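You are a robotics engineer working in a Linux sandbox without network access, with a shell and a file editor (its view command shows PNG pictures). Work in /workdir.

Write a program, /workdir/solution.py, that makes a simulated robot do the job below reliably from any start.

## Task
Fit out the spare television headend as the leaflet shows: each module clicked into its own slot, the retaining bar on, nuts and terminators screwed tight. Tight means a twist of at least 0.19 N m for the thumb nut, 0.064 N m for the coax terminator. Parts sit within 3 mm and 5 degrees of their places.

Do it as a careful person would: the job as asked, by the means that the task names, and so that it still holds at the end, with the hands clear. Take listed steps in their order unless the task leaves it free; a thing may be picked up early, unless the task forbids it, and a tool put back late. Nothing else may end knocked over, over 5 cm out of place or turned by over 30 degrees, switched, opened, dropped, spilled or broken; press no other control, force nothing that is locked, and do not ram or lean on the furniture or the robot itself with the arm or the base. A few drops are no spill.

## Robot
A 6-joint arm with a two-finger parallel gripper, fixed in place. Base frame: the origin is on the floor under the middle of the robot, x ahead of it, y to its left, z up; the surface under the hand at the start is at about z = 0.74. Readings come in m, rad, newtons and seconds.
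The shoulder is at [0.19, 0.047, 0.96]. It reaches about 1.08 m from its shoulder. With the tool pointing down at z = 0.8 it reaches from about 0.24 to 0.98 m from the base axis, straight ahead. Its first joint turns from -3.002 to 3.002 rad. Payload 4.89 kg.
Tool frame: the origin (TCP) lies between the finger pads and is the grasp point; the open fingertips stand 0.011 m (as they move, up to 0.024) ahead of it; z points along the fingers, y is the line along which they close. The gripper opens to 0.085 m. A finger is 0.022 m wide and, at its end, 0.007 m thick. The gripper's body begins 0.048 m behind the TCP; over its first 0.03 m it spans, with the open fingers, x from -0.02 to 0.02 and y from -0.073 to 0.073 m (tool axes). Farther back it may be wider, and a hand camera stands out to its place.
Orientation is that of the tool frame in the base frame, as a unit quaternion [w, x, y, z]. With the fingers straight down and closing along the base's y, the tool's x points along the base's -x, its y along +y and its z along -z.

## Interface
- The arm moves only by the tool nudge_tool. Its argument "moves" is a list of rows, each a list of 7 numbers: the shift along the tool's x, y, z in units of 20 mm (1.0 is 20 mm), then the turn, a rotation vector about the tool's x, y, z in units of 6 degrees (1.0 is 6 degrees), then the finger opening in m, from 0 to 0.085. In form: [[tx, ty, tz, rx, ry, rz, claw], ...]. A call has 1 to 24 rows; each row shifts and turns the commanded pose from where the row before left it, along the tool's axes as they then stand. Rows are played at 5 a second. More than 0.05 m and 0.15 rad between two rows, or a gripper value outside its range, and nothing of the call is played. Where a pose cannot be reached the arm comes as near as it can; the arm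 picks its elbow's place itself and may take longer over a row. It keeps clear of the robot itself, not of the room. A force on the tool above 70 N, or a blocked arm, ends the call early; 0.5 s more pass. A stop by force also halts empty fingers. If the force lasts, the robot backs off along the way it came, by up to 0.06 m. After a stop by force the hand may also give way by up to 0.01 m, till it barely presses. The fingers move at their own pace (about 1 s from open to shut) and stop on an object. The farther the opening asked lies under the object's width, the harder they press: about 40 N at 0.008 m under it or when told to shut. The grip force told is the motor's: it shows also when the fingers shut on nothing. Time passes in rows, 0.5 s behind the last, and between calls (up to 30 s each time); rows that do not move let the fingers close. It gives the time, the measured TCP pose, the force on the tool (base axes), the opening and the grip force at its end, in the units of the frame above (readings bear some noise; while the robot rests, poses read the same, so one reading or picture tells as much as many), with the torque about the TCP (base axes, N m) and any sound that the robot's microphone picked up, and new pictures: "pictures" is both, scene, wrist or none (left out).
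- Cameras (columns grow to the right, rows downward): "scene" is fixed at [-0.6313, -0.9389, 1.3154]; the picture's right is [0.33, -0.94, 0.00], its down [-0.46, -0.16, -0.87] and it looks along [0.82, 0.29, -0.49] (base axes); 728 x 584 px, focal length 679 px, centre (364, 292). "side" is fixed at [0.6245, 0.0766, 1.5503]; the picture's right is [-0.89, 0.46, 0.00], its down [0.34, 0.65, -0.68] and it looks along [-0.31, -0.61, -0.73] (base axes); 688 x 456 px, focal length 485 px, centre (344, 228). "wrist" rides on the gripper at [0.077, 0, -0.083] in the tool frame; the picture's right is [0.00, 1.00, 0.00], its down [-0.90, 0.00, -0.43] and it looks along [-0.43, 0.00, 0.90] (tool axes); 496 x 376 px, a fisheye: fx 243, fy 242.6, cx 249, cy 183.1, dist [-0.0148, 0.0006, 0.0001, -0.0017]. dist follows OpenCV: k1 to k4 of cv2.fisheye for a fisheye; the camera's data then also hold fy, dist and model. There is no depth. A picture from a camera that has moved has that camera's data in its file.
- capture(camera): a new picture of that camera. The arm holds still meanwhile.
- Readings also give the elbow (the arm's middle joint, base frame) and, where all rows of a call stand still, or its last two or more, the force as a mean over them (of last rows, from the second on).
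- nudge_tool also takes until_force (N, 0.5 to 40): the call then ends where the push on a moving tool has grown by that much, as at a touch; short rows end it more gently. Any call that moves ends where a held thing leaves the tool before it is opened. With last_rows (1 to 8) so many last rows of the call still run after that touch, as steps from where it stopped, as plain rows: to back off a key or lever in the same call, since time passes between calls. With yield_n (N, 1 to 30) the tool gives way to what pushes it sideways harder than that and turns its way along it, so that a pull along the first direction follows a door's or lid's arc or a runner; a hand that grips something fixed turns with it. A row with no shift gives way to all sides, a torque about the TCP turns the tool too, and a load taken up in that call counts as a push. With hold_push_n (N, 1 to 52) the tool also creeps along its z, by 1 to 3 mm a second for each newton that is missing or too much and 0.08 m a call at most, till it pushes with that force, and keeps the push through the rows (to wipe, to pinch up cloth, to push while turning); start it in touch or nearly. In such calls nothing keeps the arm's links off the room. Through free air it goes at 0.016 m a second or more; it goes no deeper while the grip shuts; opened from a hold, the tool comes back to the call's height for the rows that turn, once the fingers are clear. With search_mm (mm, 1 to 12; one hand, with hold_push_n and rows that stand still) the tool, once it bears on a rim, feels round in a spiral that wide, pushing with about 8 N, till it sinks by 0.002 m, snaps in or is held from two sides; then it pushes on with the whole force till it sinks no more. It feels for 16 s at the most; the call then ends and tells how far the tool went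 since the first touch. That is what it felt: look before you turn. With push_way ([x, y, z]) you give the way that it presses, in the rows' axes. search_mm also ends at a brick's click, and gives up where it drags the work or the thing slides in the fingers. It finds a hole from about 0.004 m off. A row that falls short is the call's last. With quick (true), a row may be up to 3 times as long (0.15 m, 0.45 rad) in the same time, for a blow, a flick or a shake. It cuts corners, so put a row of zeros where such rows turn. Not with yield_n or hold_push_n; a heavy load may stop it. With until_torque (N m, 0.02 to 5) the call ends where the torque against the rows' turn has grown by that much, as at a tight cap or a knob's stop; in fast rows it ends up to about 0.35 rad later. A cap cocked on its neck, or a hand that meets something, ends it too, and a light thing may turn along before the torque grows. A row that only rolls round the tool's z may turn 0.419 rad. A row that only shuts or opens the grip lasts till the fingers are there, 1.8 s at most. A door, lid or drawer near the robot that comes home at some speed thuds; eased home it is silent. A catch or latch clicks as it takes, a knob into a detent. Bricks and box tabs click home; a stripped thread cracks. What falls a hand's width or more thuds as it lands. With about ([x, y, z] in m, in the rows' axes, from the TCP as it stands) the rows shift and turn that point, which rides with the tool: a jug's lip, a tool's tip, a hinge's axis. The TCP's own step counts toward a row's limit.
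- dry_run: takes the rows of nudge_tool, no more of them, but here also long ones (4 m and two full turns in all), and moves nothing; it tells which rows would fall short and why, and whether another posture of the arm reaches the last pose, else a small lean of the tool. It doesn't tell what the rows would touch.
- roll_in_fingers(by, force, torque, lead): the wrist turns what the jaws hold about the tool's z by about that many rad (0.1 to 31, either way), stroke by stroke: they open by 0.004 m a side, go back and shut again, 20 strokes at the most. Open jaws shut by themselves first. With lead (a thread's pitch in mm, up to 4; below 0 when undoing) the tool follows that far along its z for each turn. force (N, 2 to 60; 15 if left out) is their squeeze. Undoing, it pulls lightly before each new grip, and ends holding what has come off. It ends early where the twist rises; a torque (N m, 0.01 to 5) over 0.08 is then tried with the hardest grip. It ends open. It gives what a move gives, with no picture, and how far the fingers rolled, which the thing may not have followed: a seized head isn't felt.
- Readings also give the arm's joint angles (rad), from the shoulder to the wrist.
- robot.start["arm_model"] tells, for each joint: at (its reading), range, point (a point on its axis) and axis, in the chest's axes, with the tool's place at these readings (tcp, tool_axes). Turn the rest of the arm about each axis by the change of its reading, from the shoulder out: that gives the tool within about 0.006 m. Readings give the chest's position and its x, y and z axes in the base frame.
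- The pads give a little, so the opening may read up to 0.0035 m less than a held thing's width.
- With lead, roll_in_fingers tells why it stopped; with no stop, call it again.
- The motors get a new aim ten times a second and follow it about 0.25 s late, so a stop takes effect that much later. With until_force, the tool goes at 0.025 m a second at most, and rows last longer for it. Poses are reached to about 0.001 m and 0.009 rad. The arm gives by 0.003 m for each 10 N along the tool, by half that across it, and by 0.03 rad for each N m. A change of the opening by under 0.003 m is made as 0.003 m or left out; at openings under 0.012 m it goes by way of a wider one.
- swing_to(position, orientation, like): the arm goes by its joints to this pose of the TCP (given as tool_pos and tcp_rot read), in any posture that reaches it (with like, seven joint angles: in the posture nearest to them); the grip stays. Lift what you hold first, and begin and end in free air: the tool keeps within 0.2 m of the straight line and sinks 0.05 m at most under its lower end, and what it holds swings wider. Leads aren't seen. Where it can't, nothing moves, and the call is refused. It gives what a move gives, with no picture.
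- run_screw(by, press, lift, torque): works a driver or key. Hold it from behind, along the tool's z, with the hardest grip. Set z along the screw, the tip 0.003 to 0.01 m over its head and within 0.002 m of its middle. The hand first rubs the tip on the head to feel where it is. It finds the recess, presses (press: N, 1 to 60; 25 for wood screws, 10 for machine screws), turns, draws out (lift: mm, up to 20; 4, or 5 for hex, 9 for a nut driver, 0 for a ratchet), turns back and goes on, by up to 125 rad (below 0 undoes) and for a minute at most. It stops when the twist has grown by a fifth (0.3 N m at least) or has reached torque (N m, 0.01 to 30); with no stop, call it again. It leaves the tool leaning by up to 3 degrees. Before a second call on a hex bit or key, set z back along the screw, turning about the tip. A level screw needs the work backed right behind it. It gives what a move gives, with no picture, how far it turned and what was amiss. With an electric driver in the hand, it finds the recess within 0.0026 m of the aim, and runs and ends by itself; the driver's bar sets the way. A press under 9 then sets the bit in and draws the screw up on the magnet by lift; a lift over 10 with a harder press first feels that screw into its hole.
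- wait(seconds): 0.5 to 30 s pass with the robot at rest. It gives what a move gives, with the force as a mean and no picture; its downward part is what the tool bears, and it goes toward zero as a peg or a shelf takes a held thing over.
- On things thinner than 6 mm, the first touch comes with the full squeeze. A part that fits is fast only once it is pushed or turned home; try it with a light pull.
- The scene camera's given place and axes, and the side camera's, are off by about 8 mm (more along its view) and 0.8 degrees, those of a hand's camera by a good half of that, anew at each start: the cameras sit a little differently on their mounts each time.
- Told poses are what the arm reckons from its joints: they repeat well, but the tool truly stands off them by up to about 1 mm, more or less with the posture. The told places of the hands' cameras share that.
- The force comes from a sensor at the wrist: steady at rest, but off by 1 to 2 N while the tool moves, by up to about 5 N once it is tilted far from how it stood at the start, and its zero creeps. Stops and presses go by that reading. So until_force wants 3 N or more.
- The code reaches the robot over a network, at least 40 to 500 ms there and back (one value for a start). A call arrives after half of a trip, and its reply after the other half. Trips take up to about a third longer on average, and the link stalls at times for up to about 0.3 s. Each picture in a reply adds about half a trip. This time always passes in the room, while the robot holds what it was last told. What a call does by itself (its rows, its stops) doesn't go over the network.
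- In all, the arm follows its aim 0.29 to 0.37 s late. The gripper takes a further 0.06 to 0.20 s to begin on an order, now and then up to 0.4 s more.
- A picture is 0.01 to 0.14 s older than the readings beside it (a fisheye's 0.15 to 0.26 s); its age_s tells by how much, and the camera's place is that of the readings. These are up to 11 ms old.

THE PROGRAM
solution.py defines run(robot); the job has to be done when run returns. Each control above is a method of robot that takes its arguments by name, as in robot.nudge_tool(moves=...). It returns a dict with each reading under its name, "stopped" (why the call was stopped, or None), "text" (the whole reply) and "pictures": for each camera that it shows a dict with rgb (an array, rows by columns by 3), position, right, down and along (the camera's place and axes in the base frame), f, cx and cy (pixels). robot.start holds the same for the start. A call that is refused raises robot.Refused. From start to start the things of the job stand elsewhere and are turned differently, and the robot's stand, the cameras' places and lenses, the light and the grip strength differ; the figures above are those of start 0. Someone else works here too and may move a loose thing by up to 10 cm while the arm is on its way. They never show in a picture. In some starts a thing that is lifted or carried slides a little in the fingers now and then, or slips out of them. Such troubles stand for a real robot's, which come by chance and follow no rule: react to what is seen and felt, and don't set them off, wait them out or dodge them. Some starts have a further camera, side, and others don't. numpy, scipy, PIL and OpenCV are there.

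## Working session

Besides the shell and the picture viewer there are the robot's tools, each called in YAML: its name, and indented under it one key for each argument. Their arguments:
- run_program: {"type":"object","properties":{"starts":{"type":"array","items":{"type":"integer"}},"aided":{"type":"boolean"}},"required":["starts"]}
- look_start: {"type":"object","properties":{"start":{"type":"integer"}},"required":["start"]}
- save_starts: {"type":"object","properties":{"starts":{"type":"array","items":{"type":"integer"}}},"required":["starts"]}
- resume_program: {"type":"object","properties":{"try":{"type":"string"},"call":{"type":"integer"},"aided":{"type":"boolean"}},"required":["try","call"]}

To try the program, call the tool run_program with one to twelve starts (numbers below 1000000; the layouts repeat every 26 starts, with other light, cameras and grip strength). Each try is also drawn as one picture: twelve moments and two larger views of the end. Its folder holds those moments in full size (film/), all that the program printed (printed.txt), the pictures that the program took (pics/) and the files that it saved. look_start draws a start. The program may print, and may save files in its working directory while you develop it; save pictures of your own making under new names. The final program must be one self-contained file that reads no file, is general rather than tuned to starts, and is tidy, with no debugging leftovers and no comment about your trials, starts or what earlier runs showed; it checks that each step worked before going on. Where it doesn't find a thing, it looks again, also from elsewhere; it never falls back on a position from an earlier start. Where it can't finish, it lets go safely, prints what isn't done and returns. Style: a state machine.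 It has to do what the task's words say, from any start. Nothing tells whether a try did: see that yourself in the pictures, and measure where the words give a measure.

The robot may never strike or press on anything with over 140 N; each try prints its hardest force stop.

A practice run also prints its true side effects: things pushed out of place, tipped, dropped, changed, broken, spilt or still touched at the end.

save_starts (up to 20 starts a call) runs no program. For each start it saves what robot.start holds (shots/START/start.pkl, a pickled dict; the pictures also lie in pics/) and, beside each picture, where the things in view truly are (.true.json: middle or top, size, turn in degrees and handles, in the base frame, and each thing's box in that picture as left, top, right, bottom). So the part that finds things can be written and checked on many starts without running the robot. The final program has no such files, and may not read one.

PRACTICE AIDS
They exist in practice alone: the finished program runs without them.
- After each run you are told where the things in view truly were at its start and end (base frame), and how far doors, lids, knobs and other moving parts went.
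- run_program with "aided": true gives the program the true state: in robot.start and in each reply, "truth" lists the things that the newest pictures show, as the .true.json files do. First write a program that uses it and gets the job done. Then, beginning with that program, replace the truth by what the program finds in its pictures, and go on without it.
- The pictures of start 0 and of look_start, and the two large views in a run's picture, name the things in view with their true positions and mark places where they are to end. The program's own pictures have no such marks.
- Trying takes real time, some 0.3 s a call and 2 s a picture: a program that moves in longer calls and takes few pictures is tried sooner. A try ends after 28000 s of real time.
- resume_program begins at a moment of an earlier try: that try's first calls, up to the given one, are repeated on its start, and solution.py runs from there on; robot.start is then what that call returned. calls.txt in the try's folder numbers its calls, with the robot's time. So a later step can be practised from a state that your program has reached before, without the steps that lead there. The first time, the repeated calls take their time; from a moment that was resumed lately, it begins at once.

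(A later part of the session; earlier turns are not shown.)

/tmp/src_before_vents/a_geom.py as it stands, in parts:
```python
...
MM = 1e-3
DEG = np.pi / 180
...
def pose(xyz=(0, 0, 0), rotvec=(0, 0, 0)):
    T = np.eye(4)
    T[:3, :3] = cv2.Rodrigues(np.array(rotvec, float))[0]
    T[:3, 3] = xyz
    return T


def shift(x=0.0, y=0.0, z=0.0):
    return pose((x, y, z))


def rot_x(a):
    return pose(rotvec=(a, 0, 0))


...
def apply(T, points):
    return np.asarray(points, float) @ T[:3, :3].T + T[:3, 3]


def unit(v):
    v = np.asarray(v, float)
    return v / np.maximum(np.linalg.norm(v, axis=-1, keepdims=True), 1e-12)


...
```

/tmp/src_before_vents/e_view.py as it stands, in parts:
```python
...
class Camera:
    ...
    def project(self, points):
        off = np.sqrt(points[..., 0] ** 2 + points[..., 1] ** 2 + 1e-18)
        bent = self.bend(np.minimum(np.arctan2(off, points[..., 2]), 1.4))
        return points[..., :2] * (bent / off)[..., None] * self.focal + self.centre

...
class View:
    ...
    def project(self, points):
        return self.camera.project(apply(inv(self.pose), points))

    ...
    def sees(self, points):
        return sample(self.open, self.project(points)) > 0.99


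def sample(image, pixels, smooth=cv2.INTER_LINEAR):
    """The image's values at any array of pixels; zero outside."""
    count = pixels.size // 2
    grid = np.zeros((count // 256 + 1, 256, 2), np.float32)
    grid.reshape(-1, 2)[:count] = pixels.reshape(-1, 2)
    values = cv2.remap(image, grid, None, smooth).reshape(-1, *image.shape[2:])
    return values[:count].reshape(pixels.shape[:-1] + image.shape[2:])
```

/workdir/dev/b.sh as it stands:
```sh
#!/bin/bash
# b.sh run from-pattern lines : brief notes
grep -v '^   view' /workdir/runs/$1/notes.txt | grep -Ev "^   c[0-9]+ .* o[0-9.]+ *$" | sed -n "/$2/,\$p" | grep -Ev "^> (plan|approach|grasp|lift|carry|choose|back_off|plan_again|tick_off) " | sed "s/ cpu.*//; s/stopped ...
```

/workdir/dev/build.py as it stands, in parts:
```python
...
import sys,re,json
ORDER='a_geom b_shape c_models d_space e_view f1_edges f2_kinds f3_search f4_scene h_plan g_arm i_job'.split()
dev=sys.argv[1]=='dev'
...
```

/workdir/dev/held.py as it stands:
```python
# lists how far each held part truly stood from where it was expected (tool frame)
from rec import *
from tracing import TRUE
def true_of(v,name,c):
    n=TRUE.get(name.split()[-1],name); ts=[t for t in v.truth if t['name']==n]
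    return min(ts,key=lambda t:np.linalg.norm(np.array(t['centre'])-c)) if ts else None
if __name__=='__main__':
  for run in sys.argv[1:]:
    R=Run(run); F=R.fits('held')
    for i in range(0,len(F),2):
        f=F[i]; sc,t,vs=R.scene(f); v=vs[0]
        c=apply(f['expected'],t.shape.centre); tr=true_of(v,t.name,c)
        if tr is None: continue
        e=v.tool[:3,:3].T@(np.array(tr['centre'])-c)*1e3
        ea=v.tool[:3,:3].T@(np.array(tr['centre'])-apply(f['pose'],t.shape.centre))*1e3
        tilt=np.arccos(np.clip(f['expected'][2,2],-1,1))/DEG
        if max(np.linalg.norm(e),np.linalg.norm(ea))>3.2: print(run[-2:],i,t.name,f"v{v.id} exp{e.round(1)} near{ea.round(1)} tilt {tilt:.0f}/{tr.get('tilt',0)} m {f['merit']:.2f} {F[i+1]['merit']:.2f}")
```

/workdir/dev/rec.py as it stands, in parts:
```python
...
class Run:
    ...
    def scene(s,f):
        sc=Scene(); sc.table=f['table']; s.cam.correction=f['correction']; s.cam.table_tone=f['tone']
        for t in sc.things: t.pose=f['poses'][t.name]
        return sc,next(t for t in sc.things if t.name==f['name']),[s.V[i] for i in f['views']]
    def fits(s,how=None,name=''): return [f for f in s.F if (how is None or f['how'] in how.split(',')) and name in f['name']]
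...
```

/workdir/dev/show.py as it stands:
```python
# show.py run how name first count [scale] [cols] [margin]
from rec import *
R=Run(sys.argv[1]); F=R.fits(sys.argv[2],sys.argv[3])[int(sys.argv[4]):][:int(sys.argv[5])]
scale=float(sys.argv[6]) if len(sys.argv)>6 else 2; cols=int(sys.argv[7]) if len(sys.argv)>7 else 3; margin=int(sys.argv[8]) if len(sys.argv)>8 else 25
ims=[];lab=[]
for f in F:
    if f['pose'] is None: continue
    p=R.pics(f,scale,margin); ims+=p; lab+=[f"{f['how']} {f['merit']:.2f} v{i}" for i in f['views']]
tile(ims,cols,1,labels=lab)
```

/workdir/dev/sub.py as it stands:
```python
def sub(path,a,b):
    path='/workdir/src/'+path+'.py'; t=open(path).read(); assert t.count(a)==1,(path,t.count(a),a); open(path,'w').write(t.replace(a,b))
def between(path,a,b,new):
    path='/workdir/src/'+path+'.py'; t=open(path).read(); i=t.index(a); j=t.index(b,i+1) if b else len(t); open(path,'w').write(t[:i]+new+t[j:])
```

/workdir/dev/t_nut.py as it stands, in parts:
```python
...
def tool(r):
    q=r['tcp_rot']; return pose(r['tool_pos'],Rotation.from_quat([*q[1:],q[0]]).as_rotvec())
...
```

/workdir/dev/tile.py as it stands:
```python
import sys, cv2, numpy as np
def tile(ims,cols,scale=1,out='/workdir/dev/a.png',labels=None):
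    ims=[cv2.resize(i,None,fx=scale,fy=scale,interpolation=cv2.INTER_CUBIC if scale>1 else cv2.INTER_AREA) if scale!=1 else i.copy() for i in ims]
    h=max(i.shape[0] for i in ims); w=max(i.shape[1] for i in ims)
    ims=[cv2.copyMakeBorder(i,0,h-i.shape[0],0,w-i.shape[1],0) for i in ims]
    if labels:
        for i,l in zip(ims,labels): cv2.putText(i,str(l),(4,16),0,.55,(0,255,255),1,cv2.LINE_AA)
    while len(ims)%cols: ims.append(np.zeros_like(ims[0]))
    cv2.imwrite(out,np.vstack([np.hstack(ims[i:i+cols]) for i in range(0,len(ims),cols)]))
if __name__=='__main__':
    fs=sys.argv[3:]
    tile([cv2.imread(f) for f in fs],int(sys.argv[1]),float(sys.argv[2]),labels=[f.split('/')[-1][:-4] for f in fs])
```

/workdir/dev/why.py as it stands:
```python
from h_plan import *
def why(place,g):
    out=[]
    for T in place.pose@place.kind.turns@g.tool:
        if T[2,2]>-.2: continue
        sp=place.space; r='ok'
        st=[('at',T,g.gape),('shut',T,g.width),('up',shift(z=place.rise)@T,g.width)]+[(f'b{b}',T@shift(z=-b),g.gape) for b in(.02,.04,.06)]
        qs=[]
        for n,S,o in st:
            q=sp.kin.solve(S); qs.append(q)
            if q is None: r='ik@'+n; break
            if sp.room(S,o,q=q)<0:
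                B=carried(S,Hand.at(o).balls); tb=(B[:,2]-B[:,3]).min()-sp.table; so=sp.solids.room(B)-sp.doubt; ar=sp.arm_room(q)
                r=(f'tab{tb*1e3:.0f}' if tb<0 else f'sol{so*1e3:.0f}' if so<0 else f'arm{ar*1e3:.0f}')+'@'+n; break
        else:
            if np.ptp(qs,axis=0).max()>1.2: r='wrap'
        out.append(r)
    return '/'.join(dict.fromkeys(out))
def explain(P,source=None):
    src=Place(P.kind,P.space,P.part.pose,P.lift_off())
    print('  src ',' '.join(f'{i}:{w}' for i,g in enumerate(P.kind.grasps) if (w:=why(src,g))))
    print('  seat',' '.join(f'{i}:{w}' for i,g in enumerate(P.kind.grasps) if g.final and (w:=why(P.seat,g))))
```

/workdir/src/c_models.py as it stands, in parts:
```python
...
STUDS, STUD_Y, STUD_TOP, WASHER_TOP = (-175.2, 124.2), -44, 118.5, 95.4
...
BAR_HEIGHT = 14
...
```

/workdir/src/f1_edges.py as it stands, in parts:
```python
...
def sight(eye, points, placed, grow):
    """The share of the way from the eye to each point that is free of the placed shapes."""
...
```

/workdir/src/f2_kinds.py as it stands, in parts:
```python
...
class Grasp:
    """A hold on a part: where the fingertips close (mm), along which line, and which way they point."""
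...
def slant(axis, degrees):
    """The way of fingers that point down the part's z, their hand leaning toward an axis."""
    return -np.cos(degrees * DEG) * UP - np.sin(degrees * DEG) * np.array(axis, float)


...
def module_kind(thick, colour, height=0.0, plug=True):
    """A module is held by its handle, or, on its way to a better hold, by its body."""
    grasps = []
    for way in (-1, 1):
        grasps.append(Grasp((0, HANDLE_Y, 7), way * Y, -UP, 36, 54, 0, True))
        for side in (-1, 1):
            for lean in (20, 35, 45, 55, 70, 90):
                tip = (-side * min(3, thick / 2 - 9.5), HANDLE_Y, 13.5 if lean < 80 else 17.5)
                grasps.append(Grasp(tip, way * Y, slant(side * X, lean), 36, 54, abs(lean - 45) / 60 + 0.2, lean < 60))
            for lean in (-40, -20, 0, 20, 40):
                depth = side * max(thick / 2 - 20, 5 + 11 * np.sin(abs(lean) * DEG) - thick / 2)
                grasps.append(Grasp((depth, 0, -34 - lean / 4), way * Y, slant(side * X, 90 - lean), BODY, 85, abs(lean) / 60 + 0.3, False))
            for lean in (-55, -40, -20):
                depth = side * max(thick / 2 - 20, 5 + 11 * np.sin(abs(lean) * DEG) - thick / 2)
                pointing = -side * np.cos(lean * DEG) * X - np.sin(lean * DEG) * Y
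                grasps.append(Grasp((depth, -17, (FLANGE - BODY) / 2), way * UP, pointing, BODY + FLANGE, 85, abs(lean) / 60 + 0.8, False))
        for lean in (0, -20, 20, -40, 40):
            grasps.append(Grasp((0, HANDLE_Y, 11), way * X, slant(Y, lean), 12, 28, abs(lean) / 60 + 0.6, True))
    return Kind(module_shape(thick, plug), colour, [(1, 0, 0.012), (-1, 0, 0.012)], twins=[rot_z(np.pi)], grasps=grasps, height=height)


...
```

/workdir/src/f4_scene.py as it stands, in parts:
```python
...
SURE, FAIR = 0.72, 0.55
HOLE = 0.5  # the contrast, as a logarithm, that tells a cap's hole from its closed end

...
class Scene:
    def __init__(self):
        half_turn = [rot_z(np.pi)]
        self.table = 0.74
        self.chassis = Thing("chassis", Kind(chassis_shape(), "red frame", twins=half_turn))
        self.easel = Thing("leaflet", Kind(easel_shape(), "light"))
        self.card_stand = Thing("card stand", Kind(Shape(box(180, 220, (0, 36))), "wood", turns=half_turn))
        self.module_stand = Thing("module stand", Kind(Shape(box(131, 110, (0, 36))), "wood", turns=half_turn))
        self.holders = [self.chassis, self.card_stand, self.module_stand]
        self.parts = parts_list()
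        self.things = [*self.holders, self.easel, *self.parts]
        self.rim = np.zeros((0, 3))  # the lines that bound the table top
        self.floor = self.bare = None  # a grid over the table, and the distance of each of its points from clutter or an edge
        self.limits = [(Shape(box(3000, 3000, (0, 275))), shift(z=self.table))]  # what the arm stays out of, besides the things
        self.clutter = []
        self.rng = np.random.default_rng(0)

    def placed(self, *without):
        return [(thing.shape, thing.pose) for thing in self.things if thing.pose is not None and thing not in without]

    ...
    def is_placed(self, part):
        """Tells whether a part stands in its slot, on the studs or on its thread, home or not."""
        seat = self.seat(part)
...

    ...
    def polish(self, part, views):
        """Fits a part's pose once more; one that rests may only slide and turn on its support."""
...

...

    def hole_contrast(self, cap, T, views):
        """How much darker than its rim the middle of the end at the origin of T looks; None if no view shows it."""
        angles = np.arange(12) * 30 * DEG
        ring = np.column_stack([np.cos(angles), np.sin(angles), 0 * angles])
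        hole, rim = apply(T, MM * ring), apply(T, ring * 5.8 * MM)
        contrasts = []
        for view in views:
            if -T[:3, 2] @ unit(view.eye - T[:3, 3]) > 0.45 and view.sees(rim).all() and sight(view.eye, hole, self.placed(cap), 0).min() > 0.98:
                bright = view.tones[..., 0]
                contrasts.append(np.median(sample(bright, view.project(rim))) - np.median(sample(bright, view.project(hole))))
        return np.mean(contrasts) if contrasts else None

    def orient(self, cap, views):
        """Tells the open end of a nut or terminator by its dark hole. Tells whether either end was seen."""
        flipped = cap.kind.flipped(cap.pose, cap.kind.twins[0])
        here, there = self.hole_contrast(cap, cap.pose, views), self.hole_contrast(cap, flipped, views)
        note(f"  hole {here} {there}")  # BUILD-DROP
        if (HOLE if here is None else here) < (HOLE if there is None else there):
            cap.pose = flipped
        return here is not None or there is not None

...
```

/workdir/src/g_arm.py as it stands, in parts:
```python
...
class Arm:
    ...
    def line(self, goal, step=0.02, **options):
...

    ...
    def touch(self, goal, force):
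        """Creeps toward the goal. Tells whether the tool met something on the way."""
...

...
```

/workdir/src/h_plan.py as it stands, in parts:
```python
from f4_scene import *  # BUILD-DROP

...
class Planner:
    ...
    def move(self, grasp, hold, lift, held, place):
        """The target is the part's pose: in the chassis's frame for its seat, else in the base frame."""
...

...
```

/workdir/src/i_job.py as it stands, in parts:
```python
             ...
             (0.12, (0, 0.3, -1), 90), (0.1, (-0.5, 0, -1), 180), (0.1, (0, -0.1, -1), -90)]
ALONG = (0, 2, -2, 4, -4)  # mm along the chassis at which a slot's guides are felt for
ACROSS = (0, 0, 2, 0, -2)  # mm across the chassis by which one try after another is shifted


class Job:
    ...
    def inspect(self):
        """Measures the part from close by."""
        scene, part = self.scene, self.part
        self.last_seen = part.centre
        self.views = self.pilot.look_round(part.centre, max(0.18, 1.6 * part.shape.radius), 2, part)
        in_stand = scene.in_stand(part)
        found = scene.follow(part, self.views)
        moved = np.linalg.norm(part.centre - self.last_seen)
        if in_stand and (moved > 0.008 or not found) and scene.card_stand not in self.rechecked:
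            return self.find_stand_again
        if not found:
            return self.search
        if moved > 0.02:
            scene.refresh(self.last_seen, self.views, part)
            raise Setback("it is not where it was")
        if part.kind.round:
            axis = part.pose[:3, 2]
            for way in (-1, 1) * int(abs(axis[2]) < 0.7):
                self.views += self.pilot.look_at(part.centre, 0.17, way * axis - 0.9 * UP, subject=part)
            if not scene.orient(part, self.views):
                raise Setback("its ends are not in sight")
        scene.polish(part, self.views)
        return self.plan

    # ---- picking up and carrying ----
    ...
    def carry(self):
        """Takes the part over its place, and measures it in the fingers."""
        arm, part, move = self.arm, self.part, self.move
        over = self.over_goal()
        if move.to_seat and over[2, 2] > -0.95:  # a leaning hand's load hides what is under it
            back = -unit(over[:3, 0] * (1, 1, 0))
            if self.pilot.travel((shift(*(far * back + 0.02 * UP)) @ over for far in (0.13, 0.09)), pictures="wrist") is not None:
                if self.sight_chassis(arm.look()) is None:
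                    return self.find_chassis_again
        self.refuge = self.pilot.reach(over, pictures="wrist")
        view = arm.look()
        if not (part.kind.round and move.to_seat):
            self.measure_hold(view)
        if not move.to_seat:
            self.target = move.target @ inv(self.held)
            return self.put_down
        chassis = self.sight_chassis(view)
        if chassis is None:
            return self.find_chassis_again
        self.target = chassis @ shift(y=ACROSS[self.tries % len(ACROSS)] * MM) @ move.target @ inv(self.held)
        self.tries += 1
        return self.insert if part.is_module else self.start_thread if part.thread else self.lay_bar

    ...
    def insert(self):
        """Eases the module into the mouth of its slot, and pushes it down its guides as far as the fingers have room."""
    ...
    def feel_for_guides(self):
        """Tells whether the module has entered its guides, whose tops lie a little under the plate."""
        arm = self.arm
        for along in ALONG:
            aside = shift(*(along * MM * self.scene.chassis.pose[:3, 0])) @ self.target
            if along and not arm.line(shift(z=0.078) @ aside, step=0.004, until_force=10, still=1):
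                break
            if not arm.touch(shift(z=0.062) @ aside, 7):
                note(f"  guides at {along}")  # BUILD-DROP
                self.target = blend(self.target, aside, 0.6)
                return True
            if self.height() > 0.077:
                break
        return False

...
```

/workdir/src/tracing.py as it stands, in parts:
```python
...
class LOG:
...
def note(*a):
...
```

```bash
cd /workdir/dev; python - <<'EOF'
from sub import *
sub('i_job','''ALONG = (0, 2, -2, 4, -4)  # mm along the chassis at which a slot's guides are felt for
ACROSS = (0, 0, 2, 0, -2)  # mm across the chassis by which one try after another is shifted
''','''PROBES = [(0, 0), (2, 0), (-2, 0), (0, 2), (0, -2), (4, 0), (-4, 0)]  # mm along and across the chassis, to feel for a slot's guides
''')
sub('i_job','''chassis @ shift(y=ACROSS[self.tries % len(ACROSS)] * MM) @ move.target''','''chassis @ move.target''')
sub('i_job','''        for along in ALONG:
            aside = shift(*(along * MM * self.scene.chassis.pose[:3, 0])) @ self.target
            if along and not arm.line(shift(z=0.078) @ aside, step=0.004, until_force=10, still=1):
                break
            if not arm.touch(shift(z=0.062) @ aside, 7):
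                note(f"  guides at {along}")  # BUILD-DROP
''','''        for probe in PROBES:
            aside = shift(*(self.scene.chassis.pose[:3, :2] @ probe * MM)) @ self.target
            if any(probe) and not arm.line(shift(z=0.078) @ aside, step=0.004, until_force=10, still=1):
                break
            if not arm.touch(shift(z=0.06) @ aside, 13):
                note(f"  guides at {probe}")  # BUILD-DROP
''')
sub('f2_kinds','''                grasps.append(Grasp(tip, way * Y, slant(side * X, lean), 36, 54, abs(lean - 45) / 60 + 0.2, lean < 60))
''','''                end_on = way == side  # the camera then has a poorer view of the module in the fingers
                grasps.append(Grasp(tip, way * Y, slant(side * X, lean), 36, 54, abs(lean - 45) / 60 + 0.1 + 0.3 * end_on, lean < 60))
''')
import sys; sys.path.insert(0,'/workdir/src')
from i_job import *
k=Scene().parts[7].kind
for i,g in enumerate(k.grasps):
    if g.final and g.width>.03 and abs(g.tool[2,2]+.707)<.01: print(i,round(g.cost,2),apply(g.tool,(0.077,0,-0.083)).round(3))
EOF
W=150 ./b.sh 021_start93 '> inspect retaining' 400 | sed '/> inspect left/,$d' | grep -vE "confirm|level" | head -60
```

```text
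3 0.4 [-0.019  0.012  0.143]
17 0.1 [0.128 0.012 0.034]
37 0.1 [-0.128  0.012  0.034]
51 0.4 [0.019 0.012 0.143]
> inspect retaining bar t788
  follow retaining bar 0.91 at[-96,-191,5] tilt2 moved 3.2 TRUE[-2.5,4.6,1.6]
  plan cost 0.71 stops 0 grasp 10 w15 lift 0.025
   c252 p[347.2,347.7,768.0] d[0.1,-0.1,-0.3] F[0.8,0.4,0.2] o0.0336 {uf6}  
   c254 p[346.7,347.7,792.7] d[-0.4,-0.1,-0.6] F[0.6,0.6,-2.4] o0.0154 {uf15}  
  held retaining bar 0.93 at[-26,-44,138] tilt0 slid[0.4,0.5,-0.3][-0.0,-0.0,-0.2] TRUE[-4.3,3.5,-1.1]
  sight chassis 1.00 at[0,1,59] tilt0 moved 0.7 TRUE[1.1,-1.5,-0.8]
> lay_bar retaining bar t817
   c257 p[491.2,394.7,887.0] d[0.2,0.1,10.1] F[0.5,0.4,-0.1] o0.0147 {uf4} STOP 
   c258 p[488.6,398.7,879.7] d[-2.6,4.0,-7.3] F[0.4,0.1,5.4] o0.0147 {'hold_push_n': 8, 'search_mm': 4} STOP it sank and bears agai{'went': [-0.0025, 
   c259 p[488.6,398.7,879.7] d[0.0,0.0,19.4] F[0.9,0.3,0.2] o0.0147 {uf4} STOP 
   c260 p[478.1,405.7,879.9] d[-10.5,7.0,0.2] F[0.0,0.8,6.0] o0.0147 {'hold_push_n': 8, 'search_mm': 4}  {'went': [-0.0103, 0.0072, 0.0001]}
   c261 p[477.9,406.6,879.9] d[-0.2,0.9,19.9] F[1.2,-0.6,0.4] o0.0147 {uf4} STOP 
   c262 p[478.3,405.3,879.2] d[0.4,-1.3,-0.7] F[0.9,-0.2,5.7] o0.0147 {'hold_push_n': 8, 'search_mm': 4}  {'went': [0.0006, -0.0017, -0.0007]}
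!! retaining bar: it did not go over the studs
   c263 p[488.5,397.2,895.4] d[-2.1,2.4,-4.0] F[-7.4,8.2,-2.3] o0.0147 {uf15}  
  from hand cost 0.40 stops 0 swing 0
  held retaining bar 0.90 at[-30,-43,132] tilt5 slid[-1.2,-0.2,-1.5][0.0,3.7,0.1] TRUE[-5.0,4.3,-1.3]
  sight chassis 1.00 at[0,0,59] tilt0 moved 0.6 TRUE[1.1,-0.9,-0.8]
> lay_bar retaining bar t871
   c266 p[487.6,398.2,882.2] d[-2.7,3.2,6.9] F[0.5,0.8,-0.4] o0.0154 {uf4} STOP 
   c267 p[485.6,406.9,878.3] d[-2.0,8.7,-3.9] F[-0.1,0.6,5.6] o0.0147 {'hold_push_n': 8, 'search_mm': 4}  {'went': [-0.0018, 0.0084, -0.0003]}
   c268 p[485.7,406.9,878.3] d[0.1,0.0,20.8] F[0.3,0.2,0.2] o0.0147 {uf4} STOP 
   c269 p[484.6,406.5,877.7] d[-1.1,-0.4,-0.6] F[1.0,-0.2,6.1] o0.0154 {'hold_push_n': 8, 'search_mm': 4}  {'went': [-0.001, -0.0001, -0.0005]}
   c270 p[484.6,407.2,878.1] d[0.0,0.7,20.5] F[1.1,-1.0,1.2] o0.0147 {uf4} STOP 
   c271 p[485.4,406.8,877.5] d[0.8,-0.4,-0.6] F[1.1,-0.3,6.0] o0.0147 {'hold_push_n': 8, 'search_mm': 4}  {'went': [0.0008, -0.0006, -0.0005]}
!! retaining bar: it did not go over the studs
   c272 p[488.6,395.9,895.8] d[-1.9,1.7,-3.3] F[-1.1,3.1,-2.8] o0.0147 {uf15}  
  held retaining bar 0.93 at[-30,-44,129] tilt8 slid[-1.2,-0.1,-1.1][-0.0,6.7,-0.1] TRUE[-4.3,3.9,-1.1]
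  sight chassis 1.00 at[0,0,59] tilt0 moved 0.5 TRUE[1.2,-1.0,-0.8]
> lay_bar retaining bar t940
   c275 p[487.9,400.3,889.8] d[-3.1,3.1,15.7] F[-0.3,1.0,-2.1] o0.0147 {uf4} STOP 
   c276 p[482.6,409.0,877.1] d[-5.3,8.7,-12.7] F[-0.7,1.4,5.3] o0.0147 {'hold_push_n': 8, 'search_mm': 4}  {'went': [-0.0048, 0.008, 0.0]}
   c277 p[482.8,408.8,877.1] d[0.2,-0.2,21.5] F[0.1,0.3,-0.5] o0.0147 {uf4} STOP 
   c278 p[483.2,408.5,876.4] d[0.4,-0.3,-0.7] F[1.0,-0.1,6.3] o0.0147 {'hold_push_n': 8, 'search_mm': 4}  {'went': [0.0004, -0.0002, -0.0006]}
   c279 p[483.4,408.4,876.4] d[0.2,-0.1,20.7] F[0.9,0.6,1.0] o0.0147 {uf4} STOP 
   c280 p[484.1,407.0,875.8] d[0.7,-1.4,-0.6] F[0.8,-0.0,6.3] o0.0147 {'hold_push_n': 8, 'search_mm': 4}  {'went': [0.0005, -0.0008, -0.0005]}
!! retaining bar: it did not go over the studs
   c281 p[488.0,396.8,896.4] d[-1.9,1.7,-1.2] F[-3.7,10.2,1.2] o0.0157 {uf15}  
  held retaining bar 0.51 at[-36,-42,122] tilt18 slid[-0.9,0.3,-2.4][-0.0,16.7,-0.1] TRUE[-0.3,1.4,6.1]
!! retaining bar: it has swung in the fingers
   c283 p[487.4,397.5,895.5] d[-1.8,1.6,-0.8] F[-5.1,11.8,0.4] o0.0163 {uf15}  
  sight chassis 0.90 at[0,0,59] tilt0 moved 0.5 TRUE[1.7,-1.4,-0.8]
  held retaining bar 0.90 at[-27,-46,139] tilt3 slid[3.7,-0.5,-0.1][0.0,-3.4,0.1] TRUE[0.0,0.2,0.5]
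> lay_bar retaining bar t1026
   c287 p[492.9,392.7,871.9] d[0.9,-0.7,-1.0] F[0.8,0.8,-0.9] o0.0147 {uf4}  
   c288 p[492.7,392.3,861.1] d[0.7,-1.1,6.0] F[0.7,0.6,1.0] o0.0147 {uf4} STOP 
> inspect retaining bar t1038
  follow retaining bar 0.88 at[-26,-44,104] tilt4 moved 3.8 TRUE[0.8,-1.4,-1.1]
  polish retaining bar 1.00 at[-26,-44,103] tilt5 moved 0.0 TRUE[0.8,-1.4,-1.0]
```

```bash
cd /workdir/dev; grep -h -E "(find|follow|level|polish|confirm) retaining" ../runs/021_start93/notes.txt | head -6; for f in ../runs/02[01]_*/notes.txt; do grep -h -E "held retaining" $f | head -1 | sed 's/.*TRUE//; s/ cpu.*//'; done | tr '\n' ' '; OMP_NUM_THREADS=1 python show.py 021_start93 follow retaining 0 1 3 2 20
```

```text
  find retaining bar 0.74 at[-96,-191,7] tilt0 TRUE[-2.7,4.7,-0.4] cpu35
  follow retaining bar 0.91 at[-96,-191,5] tilt2 moved 3.2 TRUE[-2.5,4.6,1.6] cpu106
  level retaining bar 1.00 at[-95,-192,7] tilt0 moved 0.0 TRUE[-2.3,5.4,-0.6] cpu106
  confirm retaining bar 0.99 at[-96,-192,7] tilt0 moved 0.9 TRUE[-2.2,4.7,-0.8] cpu106
  level retaining bar 1.00 at[-95,-192,7] tilt0 moved 0.0 TRUE[-2.4,5.3,-0.6] cpu106
  follow retaining bar 0.88 at[-26,-44,104] tilt4 moved 3.8 TRUE[0.8,-1.4,-1.1] cpu143
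[1.4,-0.3,-2.3] [-1.3,-0.3,-1.5] [-1.2,0.0,-1.8] [-0.2,1.6,-5.5] [-0.7,-0.3,-0.7] [1.1,-0.8,-1.6] [-0.1,-0.3,-1.3] [-1.0,1.7,-3.4] [1.6,0.7,-1.2] [0.8,1.1,-1.7] [0.4,-7.2,-1.7] [-1.2,-1.0,-0.0] [-0.9,-5.5,4.9] [0.3,-0.1,-2.5] [1.2,1.0,-1.5] [0.3,1.4,-1.7] [1.1,0.4,-1.8] [-4.3,3.5,-1.1] [4.5,6.2,-1.9] [0.2,3.5,3.1] [0.7,-0.3,-4.5] [-4.9,0.8,-2.2] [0.7,-0.4,-2.7] [1.3,-0.8,-2.1] 
```

View /workdir/dev/a.png

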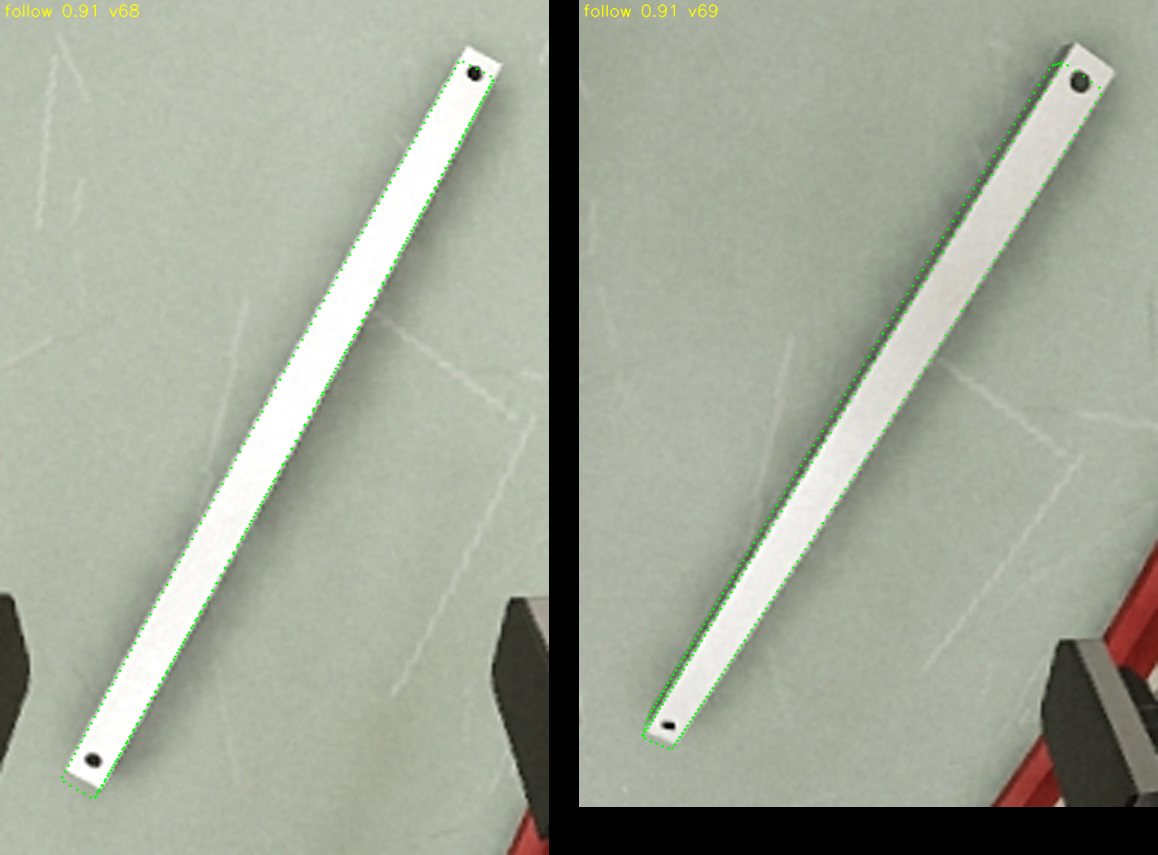

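```bash
cd /workdir/dev; python - <<'EOF'
from sub import *
between('f4_scene','    def hole_contrast(self','    def orient(self','''    def hole_contrast(self, part, T, views):
        """How much darker than its rim a hole at the origin of T looks, from -z; None if no view shows it."""
        angles = np.arange(12) * 30 * DEG
        ring = np.column_stack([np.cos(angles), np.sin(angles), 0 * angles])
        hole, rim = apply(T, MM * ring), apply(T, ring * 5.8 * MM)
        contrasts = []
        for view in views:
            if -T[:3, 2] @ unit(view.eye - T[:3, 3]) > 0.45 and view.sees(rim).all() and sight(view.eye, hole, self.placed(part), 0).min() > 0.98:
                bright = np.log(sample(view.picture, view.project(np.array([rim, hole]))) + 6.0).mean(axis=-1)
                contrasts.append(np.median(bright[0]) - np.median(bright[1]))
        return np.mean(contrasts) if contrasts else None

    def align(self, bar, views):
        """Shifts the bar along itself until its holes lie on the dark spots of the pictures."""
        top = bar.pose @ rot_x(np.pi * (bar.pose[2, 2] > 0)) @ shift(z=-BAR_HEIGHT / 2 * MM)
        slides = np.arange(-14, 14.1, 0.5) * MM
        dark = np.sum([[max((self.hole_contrast(bar, top @ shift(slide + end * np.ptp(STUDS) / 2 * MM), views) or 0) - HOLE, 0)
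                        for slide in slides] for end in (-1, 1)], axis=0)
        note(f"  holes {dark.max():.2f} {np.average(slides, weights=dark + 1e-9) * 1e3:.1f}")  # BUILD-DROP
        if dark.any():
            bar.pose = bar.pose @ shift(np.average(slides, weights=dark * (abs(slides - slides[dark.argmax()]) < 5 * MM)))

''')
sub('i_job','''        scene.polish(part, self.views)
        return self.plan
''','''        if part is scene.bar and not scene.is_placed(part):
            scene.align(part, self.views)
        scene.polish(part, self.views)
        return self.plan
''')
sub('f4_scene','''        self.things = [*self.holders''','''        self.bar = next(part for part in self.parts if part.name.endswith("bar"))
        self.things = [*self.holders''')
sub('f4_scene',"# the contrast, as a logarithm, that tells a cap's hole from its closed end","# the contrast, as a logarithm, that tells a hole from a closed face")
EOF
cat > t_bar.py <<'EOF'
from rec import *
from held import true_of
for run in sorted(sum((glob.glob(f'/workdir/runs/{r}_*') for r in sys.argv[1:]),[])):
    R=Run(run.split('/')[-1])
    for f in R.fits('follow','retaining'):
        sc,t,vs=R.scene(f); t.pose=f['pose']
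        if f['merit']<.55 or sc.is_placed(t): continue
        tr=np.array(true_of(vs[-1],t.name,t.centre)['centre']) if true_of(vs[-1],t.name,t.centre) else t.centre
        e=lambda:((tr-t.centre)@t.pose[:3,:3]*1e3).round(1)
        LOG.on=False; a=e(); LOG.on='print'; print(run[-2:],end=' '); sys.stdout.flush()
        import io,contextlib; s=io.StringIO()
        with contextlib.redirect_stdout(s): sc.align(t,vs)
        b=e(); LOG.on=False; sc.polish(t,vs); print(a,b,e(),s.getvalue().strip(),len(vs))
EOF
OMP_NUM_THREADS=1 python t_bar.py 020 021
```

```text
48 [ 0.7 -0.9 -0.4] [ 1.2 -0.9 -0.4] [ 1.1 -0.5 -1. ] holes 1.17 -0.5 2
52 [0.1 2.1 1.3] [-0.5  2.1  1.3] [-0.9  1.3 -0.8] holes 1.66 0.6 2
52 [0.9 2.4 1.8] [0.9 2.4 1.8] [0.9 2.4 1.4] holes 0.00 0.0 3
52 [0.9 2.6 1.6] [0.9 2.6 1.6] [0.5 2.5 1.5] holes 0.00 0.0 3
53 [1.3 0.4 0.3] [0.7 0.4 0.3] [ 1.7  0.1 -0.5] holes 0.50 0.6 2
53 [ 1.5 -0.9  0.3] [ 1.2 -0.9  0.3] [ 1.3 -0.7 -0.5] holes 1.96 0.3 2
53 [43.6 -0.9  0.2] [43.6 -0.9  0.2] [43.6 -0.9  0.2] holes 0.00 0.0 3
54 [ 1.3  1.  -3.6] [ 2.   1.  -3.6] [ 1.5  1.  -4.3] holes 1.18 -0.7 2
55 [-0.3  0.3 -0.4] [-0.3  0.3 -0.4] [-0.2  0.4 -0.8] holes 2.25 -0.1 2
56 [-1.1  1.5 -1.8] [-1.3  1.5 -1.8] [-0.6  1.7 -0.7] holes 1.65 0.3 2
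57 [ 0.5 -0.2 -2.6] [ 0.2 -0.2 -2.6] [ 0.8 -0.6 -0.7] holes 1.09 -1.3 2
57 [22.2  2.6  3.6] [22.2  2.6  3.6] [21.5  2.6  3.5] holes 0.00 0.0 3
57 [11.   1.3  1.6] [11.   1.3  1.6] [11.2  1.3  1.6] holes 0.00 0.0 3
57 [5.6 1.4 1.1] [5.6 1.4 1.1] [4.9 1.4 1.1] holes 0.00 0.0 3
57 [1.8 0.2 0.3] [1.8 0.2 0.3] [1.8 0.2 0.2] holes 0.00 0.0 3
57 [2.1 0.6 0.5] [2.1 0.6 0.5] [2.1 0.6 0.5] holes 0.00 0.0 3
58 [-0.4  2.3 -2.5] [-0.9  2.3 -2.5] [-0.1  2.3 -1.6] holes 1.09 0.5 2
58 [ 0.5 -0.1  0.8] [ 0.5 -0.1  0.8] [ 0.4 -0.   0.7] holes 0.00 0.0 3
58 [13.6 -4.  -4.9] [13.6 -4.  -4.9] [13.6 -3.9 -4.8] holes 0.00 0.0 3
58 [29.6 -4.4  5.5] [29.6 -4.4  5.5] [29.7 -4.4  5.4] holes 0.00 0.0 3
58 [30.5 -4.4  5.8] [30.5 -4.4  5.8] [30.7 -4.4  5.8] holes 0.00 0.0 3
58 [30.9 -4.2  5.6] [30.9 -4.2  5.6] [30.9 -4.2  5.6] holes 0.00 0.0 3
58 [31.  -4.2  5.3] [31.  -4.2  5.3] [31.1 -4.2  5.1] holes 0.00 0.0 3
58 [31.1 -4.2  4.9] [31.1 -4.2  4.9] [31.2 -4.2  4.8] holes 0.00 0.0 3
59 [-0.6  0.5  0. ] [-0.6  0.5  0. ] [-0.5  0.6 -0.5] holes 3.32 0.0 2
59 [18.7  2.4 -0.3] [18.7  2.4 -0.3] [18.3  2.6 -0.7] holes 0.00 0.0 3
59 [-1.2 -0.2 -0.5] [-1.2 -0.2 -0.5] [-1.2 -0.7  0.2] holes 0.00 0.0 3
59 [16.5  0.5 -0.5] [16.5  0.5 -0.5] [16.4  0.5 -0.5] holes 0.00 0.0 3
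60 [ 0.3 -0.2  2.1] [-1.1 -0.2  2.1] [-1.2  1.  -0.7] holes 1.19 1.4 2
60 [ 1.8 -3.7 -0.7] [ 1.8 -3.7 -0.7] [ 1.8 -3.8 -1. ] holes 0.00 0.0 3
60 [18.7 -0.5  4.2] [18.7 -0.5  4.2] [18.6 -0.4  4.1] holes 0.00 0.0 3
60 [20.3 -1.6  0.7] [20.3 -1.6  0.7] [20.4 -1.6  0.5] holes 0.00 0.0 3
60 [20.7 -2.4  0.6] [20.7 -2.4  0.6] [20.6 -2.4  0.5] holes 0.00 0.0 3
61 [ 0.7 -0.7  0.2] [ 0.8 -0.7  0.2] [ 0.5 -0.4 -0.5] holes 2.33 -0.1 2
61 [-8.   0.4 -0.8] [ 0.3  0.4 -0.8] [-0.1 -0.1 -0.5] holes 1.65 -8.3 2
62 [-0.3  0.7 -1. ] [-0.3  0.7 -1. ] [-0.5  1.  -0.5] holes 2.25 0.1 2
62 [20.4 -1.2 -0. ] [20.4 -1.2 -0. ] [20.4 -1.1 -0.1] holes 0.00 0.0 3
62 [20.3 -1.   0.8] [20.3 -1.   0.8] [20.3 -1.   0.9] holes 0.00 0.0 3
62 [19.3 -1.2  0.3] [19.3 -1.2  0.3] [19.2 -1.2  0.1] holes 0.00 0.0 3
62 [22.2 -0.4  1. ] [22.2 -0.4  1. ] [22.3 -0.3  1.1] holes 0.00 0.0 3
62 [19.9 -1.3  0.1] [19.9 -1.3  0.1] [19.8 -1.2 -0.2] holes 0.00 0.0 3
62 [20.2 -0.7  0.2] [20.2 -0.7  0.2] [20.3 -0.7  0.2] holes 0.00 0.0 3
62 [19.8 -0.9 -0.5] [19.8 -0.9 -0.5] [19.7 -0.9 -0.8] holes 0.00 0.0 3
62 [17.4 -1.1  0.7] [17.4 -1.1  0.7] [17.  -1.2  0.8] holes 0.00 0.0 3
62 [16.9 -1.2  0.3] [16.9 -1.2  0.3] [17.1 -1.1  0. ] holes 0.00 0.0 3
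62 [16.9 -1.7 -0.3] [16.9 -1.7 -0.3] [16.9 -1.7 -0.3] holes 0.00 0.0 3
62 [16.  -0.9  0.6] [16.  -0.9  0.6] [15.8 -0.9  0.5] holes 0.00 0.0 3
62 [13.3 -1.3  0.1] [13.3 -1.3  0.1] [13.  -1.2 -0.1] holes 0.00 0.0 3
62 [13.4 -0.6  0.9] [13.4 -0.6  0.9] [13.5 -0.6  0.9] holes 0.00 0.0 3
62 [11.5 -0.1  1.4] [11.5 -0.1  1.4] [11.5 -0.1  1.4] holes 0.00 0.0 3
01 [11.4 -0.3 -0.7] [-1.3 -0.3 -0.7] [-1.8 -0.6 -0.8] holes 1.25 12.7 2
01 [ 1.9 -0.1  0.4] [ 2.  -0.1  0.4] [ 1.3 -0.5 -0.8] holes 2.13 -0.0 2
89 [-0.2 -0.4  0.5] [-0.3 -0.4  0.5] [ 0.7  0.8 -0.9] holes 0.47 0.1 2
89 [ 1.  -0.6 -1. ] [ 1.4 -0.6 -1. ] [ 1.  -0.1 -0.9] holes 0.78 -0.4 2
90 [1.  0.8 0.4] [0.8 0.8 0.4] [ 1.2  0.1 -0.7] holes 0.62 0.3 3
90 [ 1.   0.4 -0.4] [ 1.1  0.4 -0.4] [ 1.   0.3 -0.7] holes 3.05 -0.1 2
90 [0.2 1.  1.4] [-0.4  1.   1.4] [-0.6  0.4 -0.7] holes 2.03 0.6 2
91 [ 1.9  2.4 -0. ] [ 2.   2.4 -0. ] [ 2.   1.9 -0.5] holes 0.24 -0.0 3
91 [ 0.3  2.3 -1.1] [ 0.2  2.3 -1.1] [ 0.3  1.6 -0.5] holes 0.22 0.1 3
91 [ 0.9  1.6 -1.1] [ 1.7  1.6 -1.1] [ 1.   1.5 -0.5] holes 0.68 -0.7 2
91 [ 1.1  2.4 -0.8] [ 1.7  2.4 -0.8] [ 1.2  2.  -0.5] holes 0.08 -0.6 3
91 [ 1.2  1.1 -0.2] [ 1.5  1.1 -0.2] [ 1.5  1.5 -0.5] holes 1.36 -0.3 2
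92 [-0.   1.2  0.6] [-0.4  1.2  0.6] [-0.4  1.5 -0.5] holes 2.09 0.4 2
93 [ 5.3 -0.3  1.5] [-1.3 -0.3  1.5] [-2.1 -0.8 -0.6] holes 2.75 6.6 2
94 [ 8.2  1.3 -0.5] [ 0.3  1.3 -0.5] [ 0.2  1.1 -0.6] holes 1.92 7.9 2
94 [ 0.6  1.7 -0.1] [ 0.2  1.7 -0.1] [-0.1  1.7 -0.4] holes 1.17 0.4 2
95 [ 0.8 -0.2 -0.1] [ 0.8 -0.2 -0.1] [ 0.7 -0.8 -0.5] holes 1.60 -0.1 2
95 [-0.7 -0.5  0.1] [-0.6 -0.5  0.1] [-0.3 -0.1 -0.5] holes 1.81 -0.1 2
96 [0.5 0.1 0.4] [0.1 0.1 0.4] [-0.  -0.5 -1. ] holes 2.02 0.4 2
96 [ 1.3 -0.6 -1.3] [ 1.2 -0.6 -1.3] [ 1.4  0.1 -1. ] holes 0.94 0.2 2
96 [ 0.1 -0.9  0.3] [ 0.3 -0.9  0.3] [ 0.8 -0.4 -1. ] holes 1.48 -0.2 2
97 [-1.  -1.3 -0.9] [-1.5 -1.3 -0.9] [-1.  -0.9 -0.7] holes 1.61 0.5 2
97 [-0.1 -0.8  0.3] [ 0.  -0.8  0.3] [ 0.  -0.4 -0.7] holes 2.35 -0.2 2
97 [-0.2  0.2  0. ] [0.  0.2 0. ] [-0.  -0.1 -0.7] holes 2.05 -0.2 2
98 [-0.6  1.4  1.4] [-0.8  1.4  1.4] [-1.4  0.8 -1. ] holes 3.06 0.3 2
98 [-0.8  0.2  0.5] [-0.5  0.2  0.5] [-0.3 -0.3 -1. ] holes 1.52 -0.3 2
99 [-0.1  0.8 -2.2] [-0.5  0.8 -2.2] [ 0.2  1.  -1.5] holes 1.48 0.4 2
```

```bash
cd /workdir/dev; for s in 94 95 96; do echo == $s; grep -v '^   view' ../runs/021_start$s/notes.txt | grep -B5 -A2 'no clear way' | sed 's/ cpu.*//; s/ r\[[-0-9,]*\]//' | cut -c1-130 | head -42; done
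```

```text
== 94
   c469 t1876.3 n14 p[198.3,-612.4,767.8] d[0.6,0.1,-0.0] F[1.1,-0.6,-0.6] o0.0333 {'until_force': 6}  
   c470 t1877.9 n1 p[198.3,-612.3,767.8] d[0.6,0.2,-0.0] F[1.2,-0.4,-0.6] o0.0147   
> lift rear terminator t1878 w2703
   c471 t1879.8 n6 p[198.3,-611.9,792.2] d[0.6,0.6,-0.6] F[0.9,-0.3,-1.5] o0.0147 {'until_force': 15}  
> carry rear terminator t1880 w2705
!! rear terminator: there is no clear way
> back_off rear terminator t1880 w2706
   c472 t1884.5 n16 p[197.8,-612.3,812.2] d[0.1,0.2,-0.6] F[1.4,-0.5,-1.2] o0.0147 {'until_force': 4}  
> plan_again rear terminator t1884 w2710
  from hand cost 1.15 stops 1 swing 0
> carry rear terminator t1884 w2711
!! rear terminator: there is no clear way
> back_off rear terminator t1884 w2711
   c473 t1890.0 n16 p[198.0,-612.6,831.9] d[0.3,-0.1,-0.9] F[1.5,-0.6,-1.0] o0.0147 {'until_force': 4}  
== 95
  hole 0.23756718635559082 0.8766746520996094
  level rear terminator 1.00 at[-151,-220,7] tilt90 moved 0.0 TRUE[0.2,-1.0,-0.8]
> plan rear terminator t1761 w2586
  plan cost 1.88 stops 1 grasp 3 w15 lift 0.025
> approach rear terminator t1761 w2590
!! rear terminator: there is no clear way
> back_off rear terminator t1761 w2594
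   c435 t1767.7 n3 p[424.9,-289.5,822.4] d[-0.2,0.1,0.2] F[2.3,-2.2,1.8] o0.0852 {'until_force': 25}  
== 96
   c371 t1288.5 n14 p[429.0,-522.4,774.1] d[-0.5,-0.5,0.1] F[-0.5,0.0,1.1] o0.0344 {'until_force': 6}  
   c372 t1290.3 n1 p[428.9,-522.3,774.2] d[-0.6,-0.4,0.2] F[-0.1,0.3,1.3] o0.016   
> lift retaining bar t1290 w1691
   c373 t1292.9 n6 p[429.0,-522.0,799.2] d[-0.5,-0.1,0.2] F[-1.3,1.2,-0.4] o0.0157 {'until_force': 15}  
> carry retaining bar t1293 w1694
!! retaining bar: there is no clear way
> back_off retaining bar t1293 w1695
   c374 t1297.9 n16 p[428.9,-522.7,818.7] d[-0.6,-0.8,-0.3] F[-0.7,0.2,-0.9] o0.0157 {'until_force': 15}  
> plan_again retaining bar t1298 w1704
  from hand cost 0.06 stops 0 swing 0
> carry retaining bar t1298 w1704
!! retaining bar: there is no clear way
> back_off retaining bar t1298 w1705
   c375 t1303.0 n16 p[429.0,-523.4,838.0] d[-0.5,-1.5,-1.0] F[-1.3,1.2,-1.8] o0.0157 {'until_force': 15}  
> plan_again retaining bar t1303 w1714
  from hand cost 0.06 stops 0 swing 0
> carry retaining bar t1303 w1714
!! retaining bar: there is no clear way
> back_off retaining bar t1303 w1715
   c376 t1307.9 n16 p[429.4,-524.8,858.5] d[-0.1,-2.9,-0.5] F[-1.2,1.3,-1.1] o0.0157 {'until_force': 15}  
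--
  hole 0.2419424057006836 1.011018991470337
  level front terminator 1.00 at[-191,-221,7] tilt90 moved 0.0 TRUE[0.3,1.1,-1.3]
> plan front terminator t1975 w2696
  plan cost 1.88 stops 1 grasp 3 w15 lift 0.025
> approach front terminator t1975 w2699
!! front terminator: there is no clear way
> back_off front terminator t1975 w2701
   c476 t1981.8 n3 p[446.6,-329.6,827.2] d[0.0,-0.1,0.6] F[2.8,-0.2,0.8] o0.0851 {'until_force': 25}  
```

```bash
cd /workdir/dev; cat t_plan.py | head -30; grep -n "class Kinematics" -A75 ../src/a_geom.py
```

```text
from gt import *
from h_plan import *
LOG.on=False
G=pickle.load(open('gt.pkl','rb'))
if sys.argv[1]=='self':
    for p in Scene().parts[::1]:
        if p.name.split()[0] in('blue','white','green','purple','yellow','right','rear'): continue
        o=[]
        for g in p.kind.grasps:
            m=[]
            for op,back in ((g.width,0),(g.gape,0),(g.gape,.01),(g.gape,.02),(g.gape,.04)):
                H=Hand.at(op); b=carried(g.tool@shift(z=-back),H.balls if op==g.gape else H.balls[H.pads:]); m.append(Solids([(p.shape,np.eye(4))]).room(b))
            o.append(round(min(m)*1e3))
        print(p.name,len(p.kind.skin),o)
    sys.exit()
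from why import explain
import os
WHY=os.environ.get('WHY','').split(',')
for s in map(int,sys.argv[1:]):
    cam,vs,L=load(f'011_start{s}'); vs=[vs[0]]+vs[3:]; cam.balance(vs[:9]); sc=Scene(); sc.chassis.pose,cam.correction=cal[s]; sc.table=cal[s][0][2,3]
    kin=Kinematics(pickle.load(open(f'/workdir/shots/{s}/start.pkl','rb')))
    left=list(G[s])
    for t in sc.things[1:]:
        key={'card stand':'cstand','module stand':'mstand','blank filler':'filler','retaining bar':'bar'}.get(t.name,{'nut':'nut','terminator':'term'}.get(t.name.split()[-1],t.name.split()[0]))
        for i,(n,k,T) in enumerate(left):
            if n==key: t.pose=T; left.pop(i); break
    sc.map_table(vs[:9]); sc.map_clutter(vs); msg=f'{s} clutter{len(sc.clutter)}'
    for p in sc.parts:
        t=time.time(); msg+=' '+p.name[:3]+':'
        for k in range(3):
97:class Kinematics:
98-    """Closed-form model of the arm, in the elbow-up, wrist-down posture."""
99-
100-    POST = np.array([(-2.3, 1.0), (-2.09, 0.8), (-1.97, 0.65), (-1.9, 0.5), (-1.865, 0.35), (-1.84, 0), (-1.5, -0.18),
101-                     (-1.0, -0.6), (0.2, -0.6), (0.6, -0.3), (1.2, -0.22), (1.95, 0.05), (2.1, 0.2), (2.12, 2)])
102-
103-    def __init__(self, start):
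104-        model = start["arm_model"]
105-        points = np.array(model["point"]) + start["chest position"]
106-        tcp = np.array(model["tcp"]) + start["chest position"]
107-        side = np.array(model["axis"][1])
108-        tool_z = np.array(model["axis"][6])
109-
110-        def in_plane(v):
111-            return np.linalg.norm(v - side * (v @ side))
112-
113-        self.base = points[0]
114-        self.upper = in_plane(points[3] - points[1])
115-        self.fore = in_plane(points[4] - points[3])
116-        self.offset = (points[5] - points[0]) @ side
117-        self.wrist = -(tcp - points[5]) @ np.array(model["axis"][5])
118-        self.hand = (tcp - points[5]) @ tool_z
119-        self.limits = np.delete(np.array(model["range"]), 2, axis=0)
120-
121-    def links(self, q):
122-        """Frames of the shoulder, the elbow, the wrist's first joint and the tool."""
123-        shoulder = shift(*self.base) @ rot_z(q[0]) @ rot_y(q[1])
124-        elbow = shoulder @ shift(z=self.upper) @ rot_y(q[2])
125-        wrist = elbow @ shift(z=self.fore) @ rot_y(-q[3])
126-        tool = (wrist @ shift(self.wrist, self.offset) @ rot_x(np.pi / 2 - q[4]) @ DOWN
127-                @ rot_z(q[5]) @ shift(z=self.hand))
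128-        return shoulder, elbow, wrist, tool
129-
130-    def forward(self, q):
131-        return self.links(q)[3]
132-
133-    def slack(self, q):
134-        """By how much the second joint lies over the least that keeps the arm off the robot's post."""
135-        return q[1] - np.interp(q[0], *self.POST.T)
136-
137-    def solve(self, T):
138-        """Joint angles for a tool pose, or None where the arm cannot take it."""
139-        z = T[:3, 2]
140-        centre = T[:3, 3] - self.hand * z - self.base
141-        radius = np.hypot(centre[0], centre[1])
142-        if radius < self.offset + 0.08:
143-            return None
144-        q0 = wrap(np.arctan2(centre[1], centre[0]) - np.arcsin(self.offset / radius))
145-        out = np.array([np.cos(q0), np.sin(q0), 0.0])
146-        side = np.array([-out[1], out[0], 0.0])
147-        q4 = np.arccos(np.clip(z @ side, -1, 1))
148-        pitch = np.arctan2(-z @ out, -z[2])
149-        ahead = np.cos(pitch) * out - np.sin(pitch) * UP
150-        q5 = np.arctan2(T[:3, 1] @ ahead, -T[:3, 0] @ ahead)
151-        joint = centre - self.wrist * ahead
152-        r, h = joint @ out, joint[2]
153-        cos_elbow = (r * r + h * h - self.upper ** 2 - self.fore ** 2) / (2 * self.upper * self.fore)
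154-        if abs(cos_elbow) > 1:
155-            return None
156-        q2 = np.arccos(cos_elbow)
157-        q1 = np.arctan2(r, h) - np.arctan2(self.fore * np.sin(q2), self.upper + self.fore * cos_elbow)
158-        q = np.array([q0, q1, q2, q1 + q2 - pitch, q4, q5])
159-        margin = np.array([0.05, 0.05, 0.15, 0.05, 0.05, 0.06])
160-        inside = np.all(q > self.limits[:, 0] + margin) and np.all(q < self.limits[:, 1] - margin)
161-        return q if inside and 0.4 < q4 < np.pi - 0.4 and self.slack(q) > 0 else None
```

save_starts:
  starts: [91,94,95,96]

```text
shots/91: start.pkl, pics/000_scene.true.json, pics/000_wrist.true.json, pics/000_side.true.json
shots/94: start.pkl, pics/000_scene.true.json, pics/000_wrist.true.json, pics/000_side.true.json
shots/95: start.pkl, pics/000_scene.true.json, pics/000_wrist.true.json, pics/000_side.true.json
shots/96: start.pkl, pics/000_scene.true.json, pics/000_wrist.true.json, pics/000_side.true.json
```

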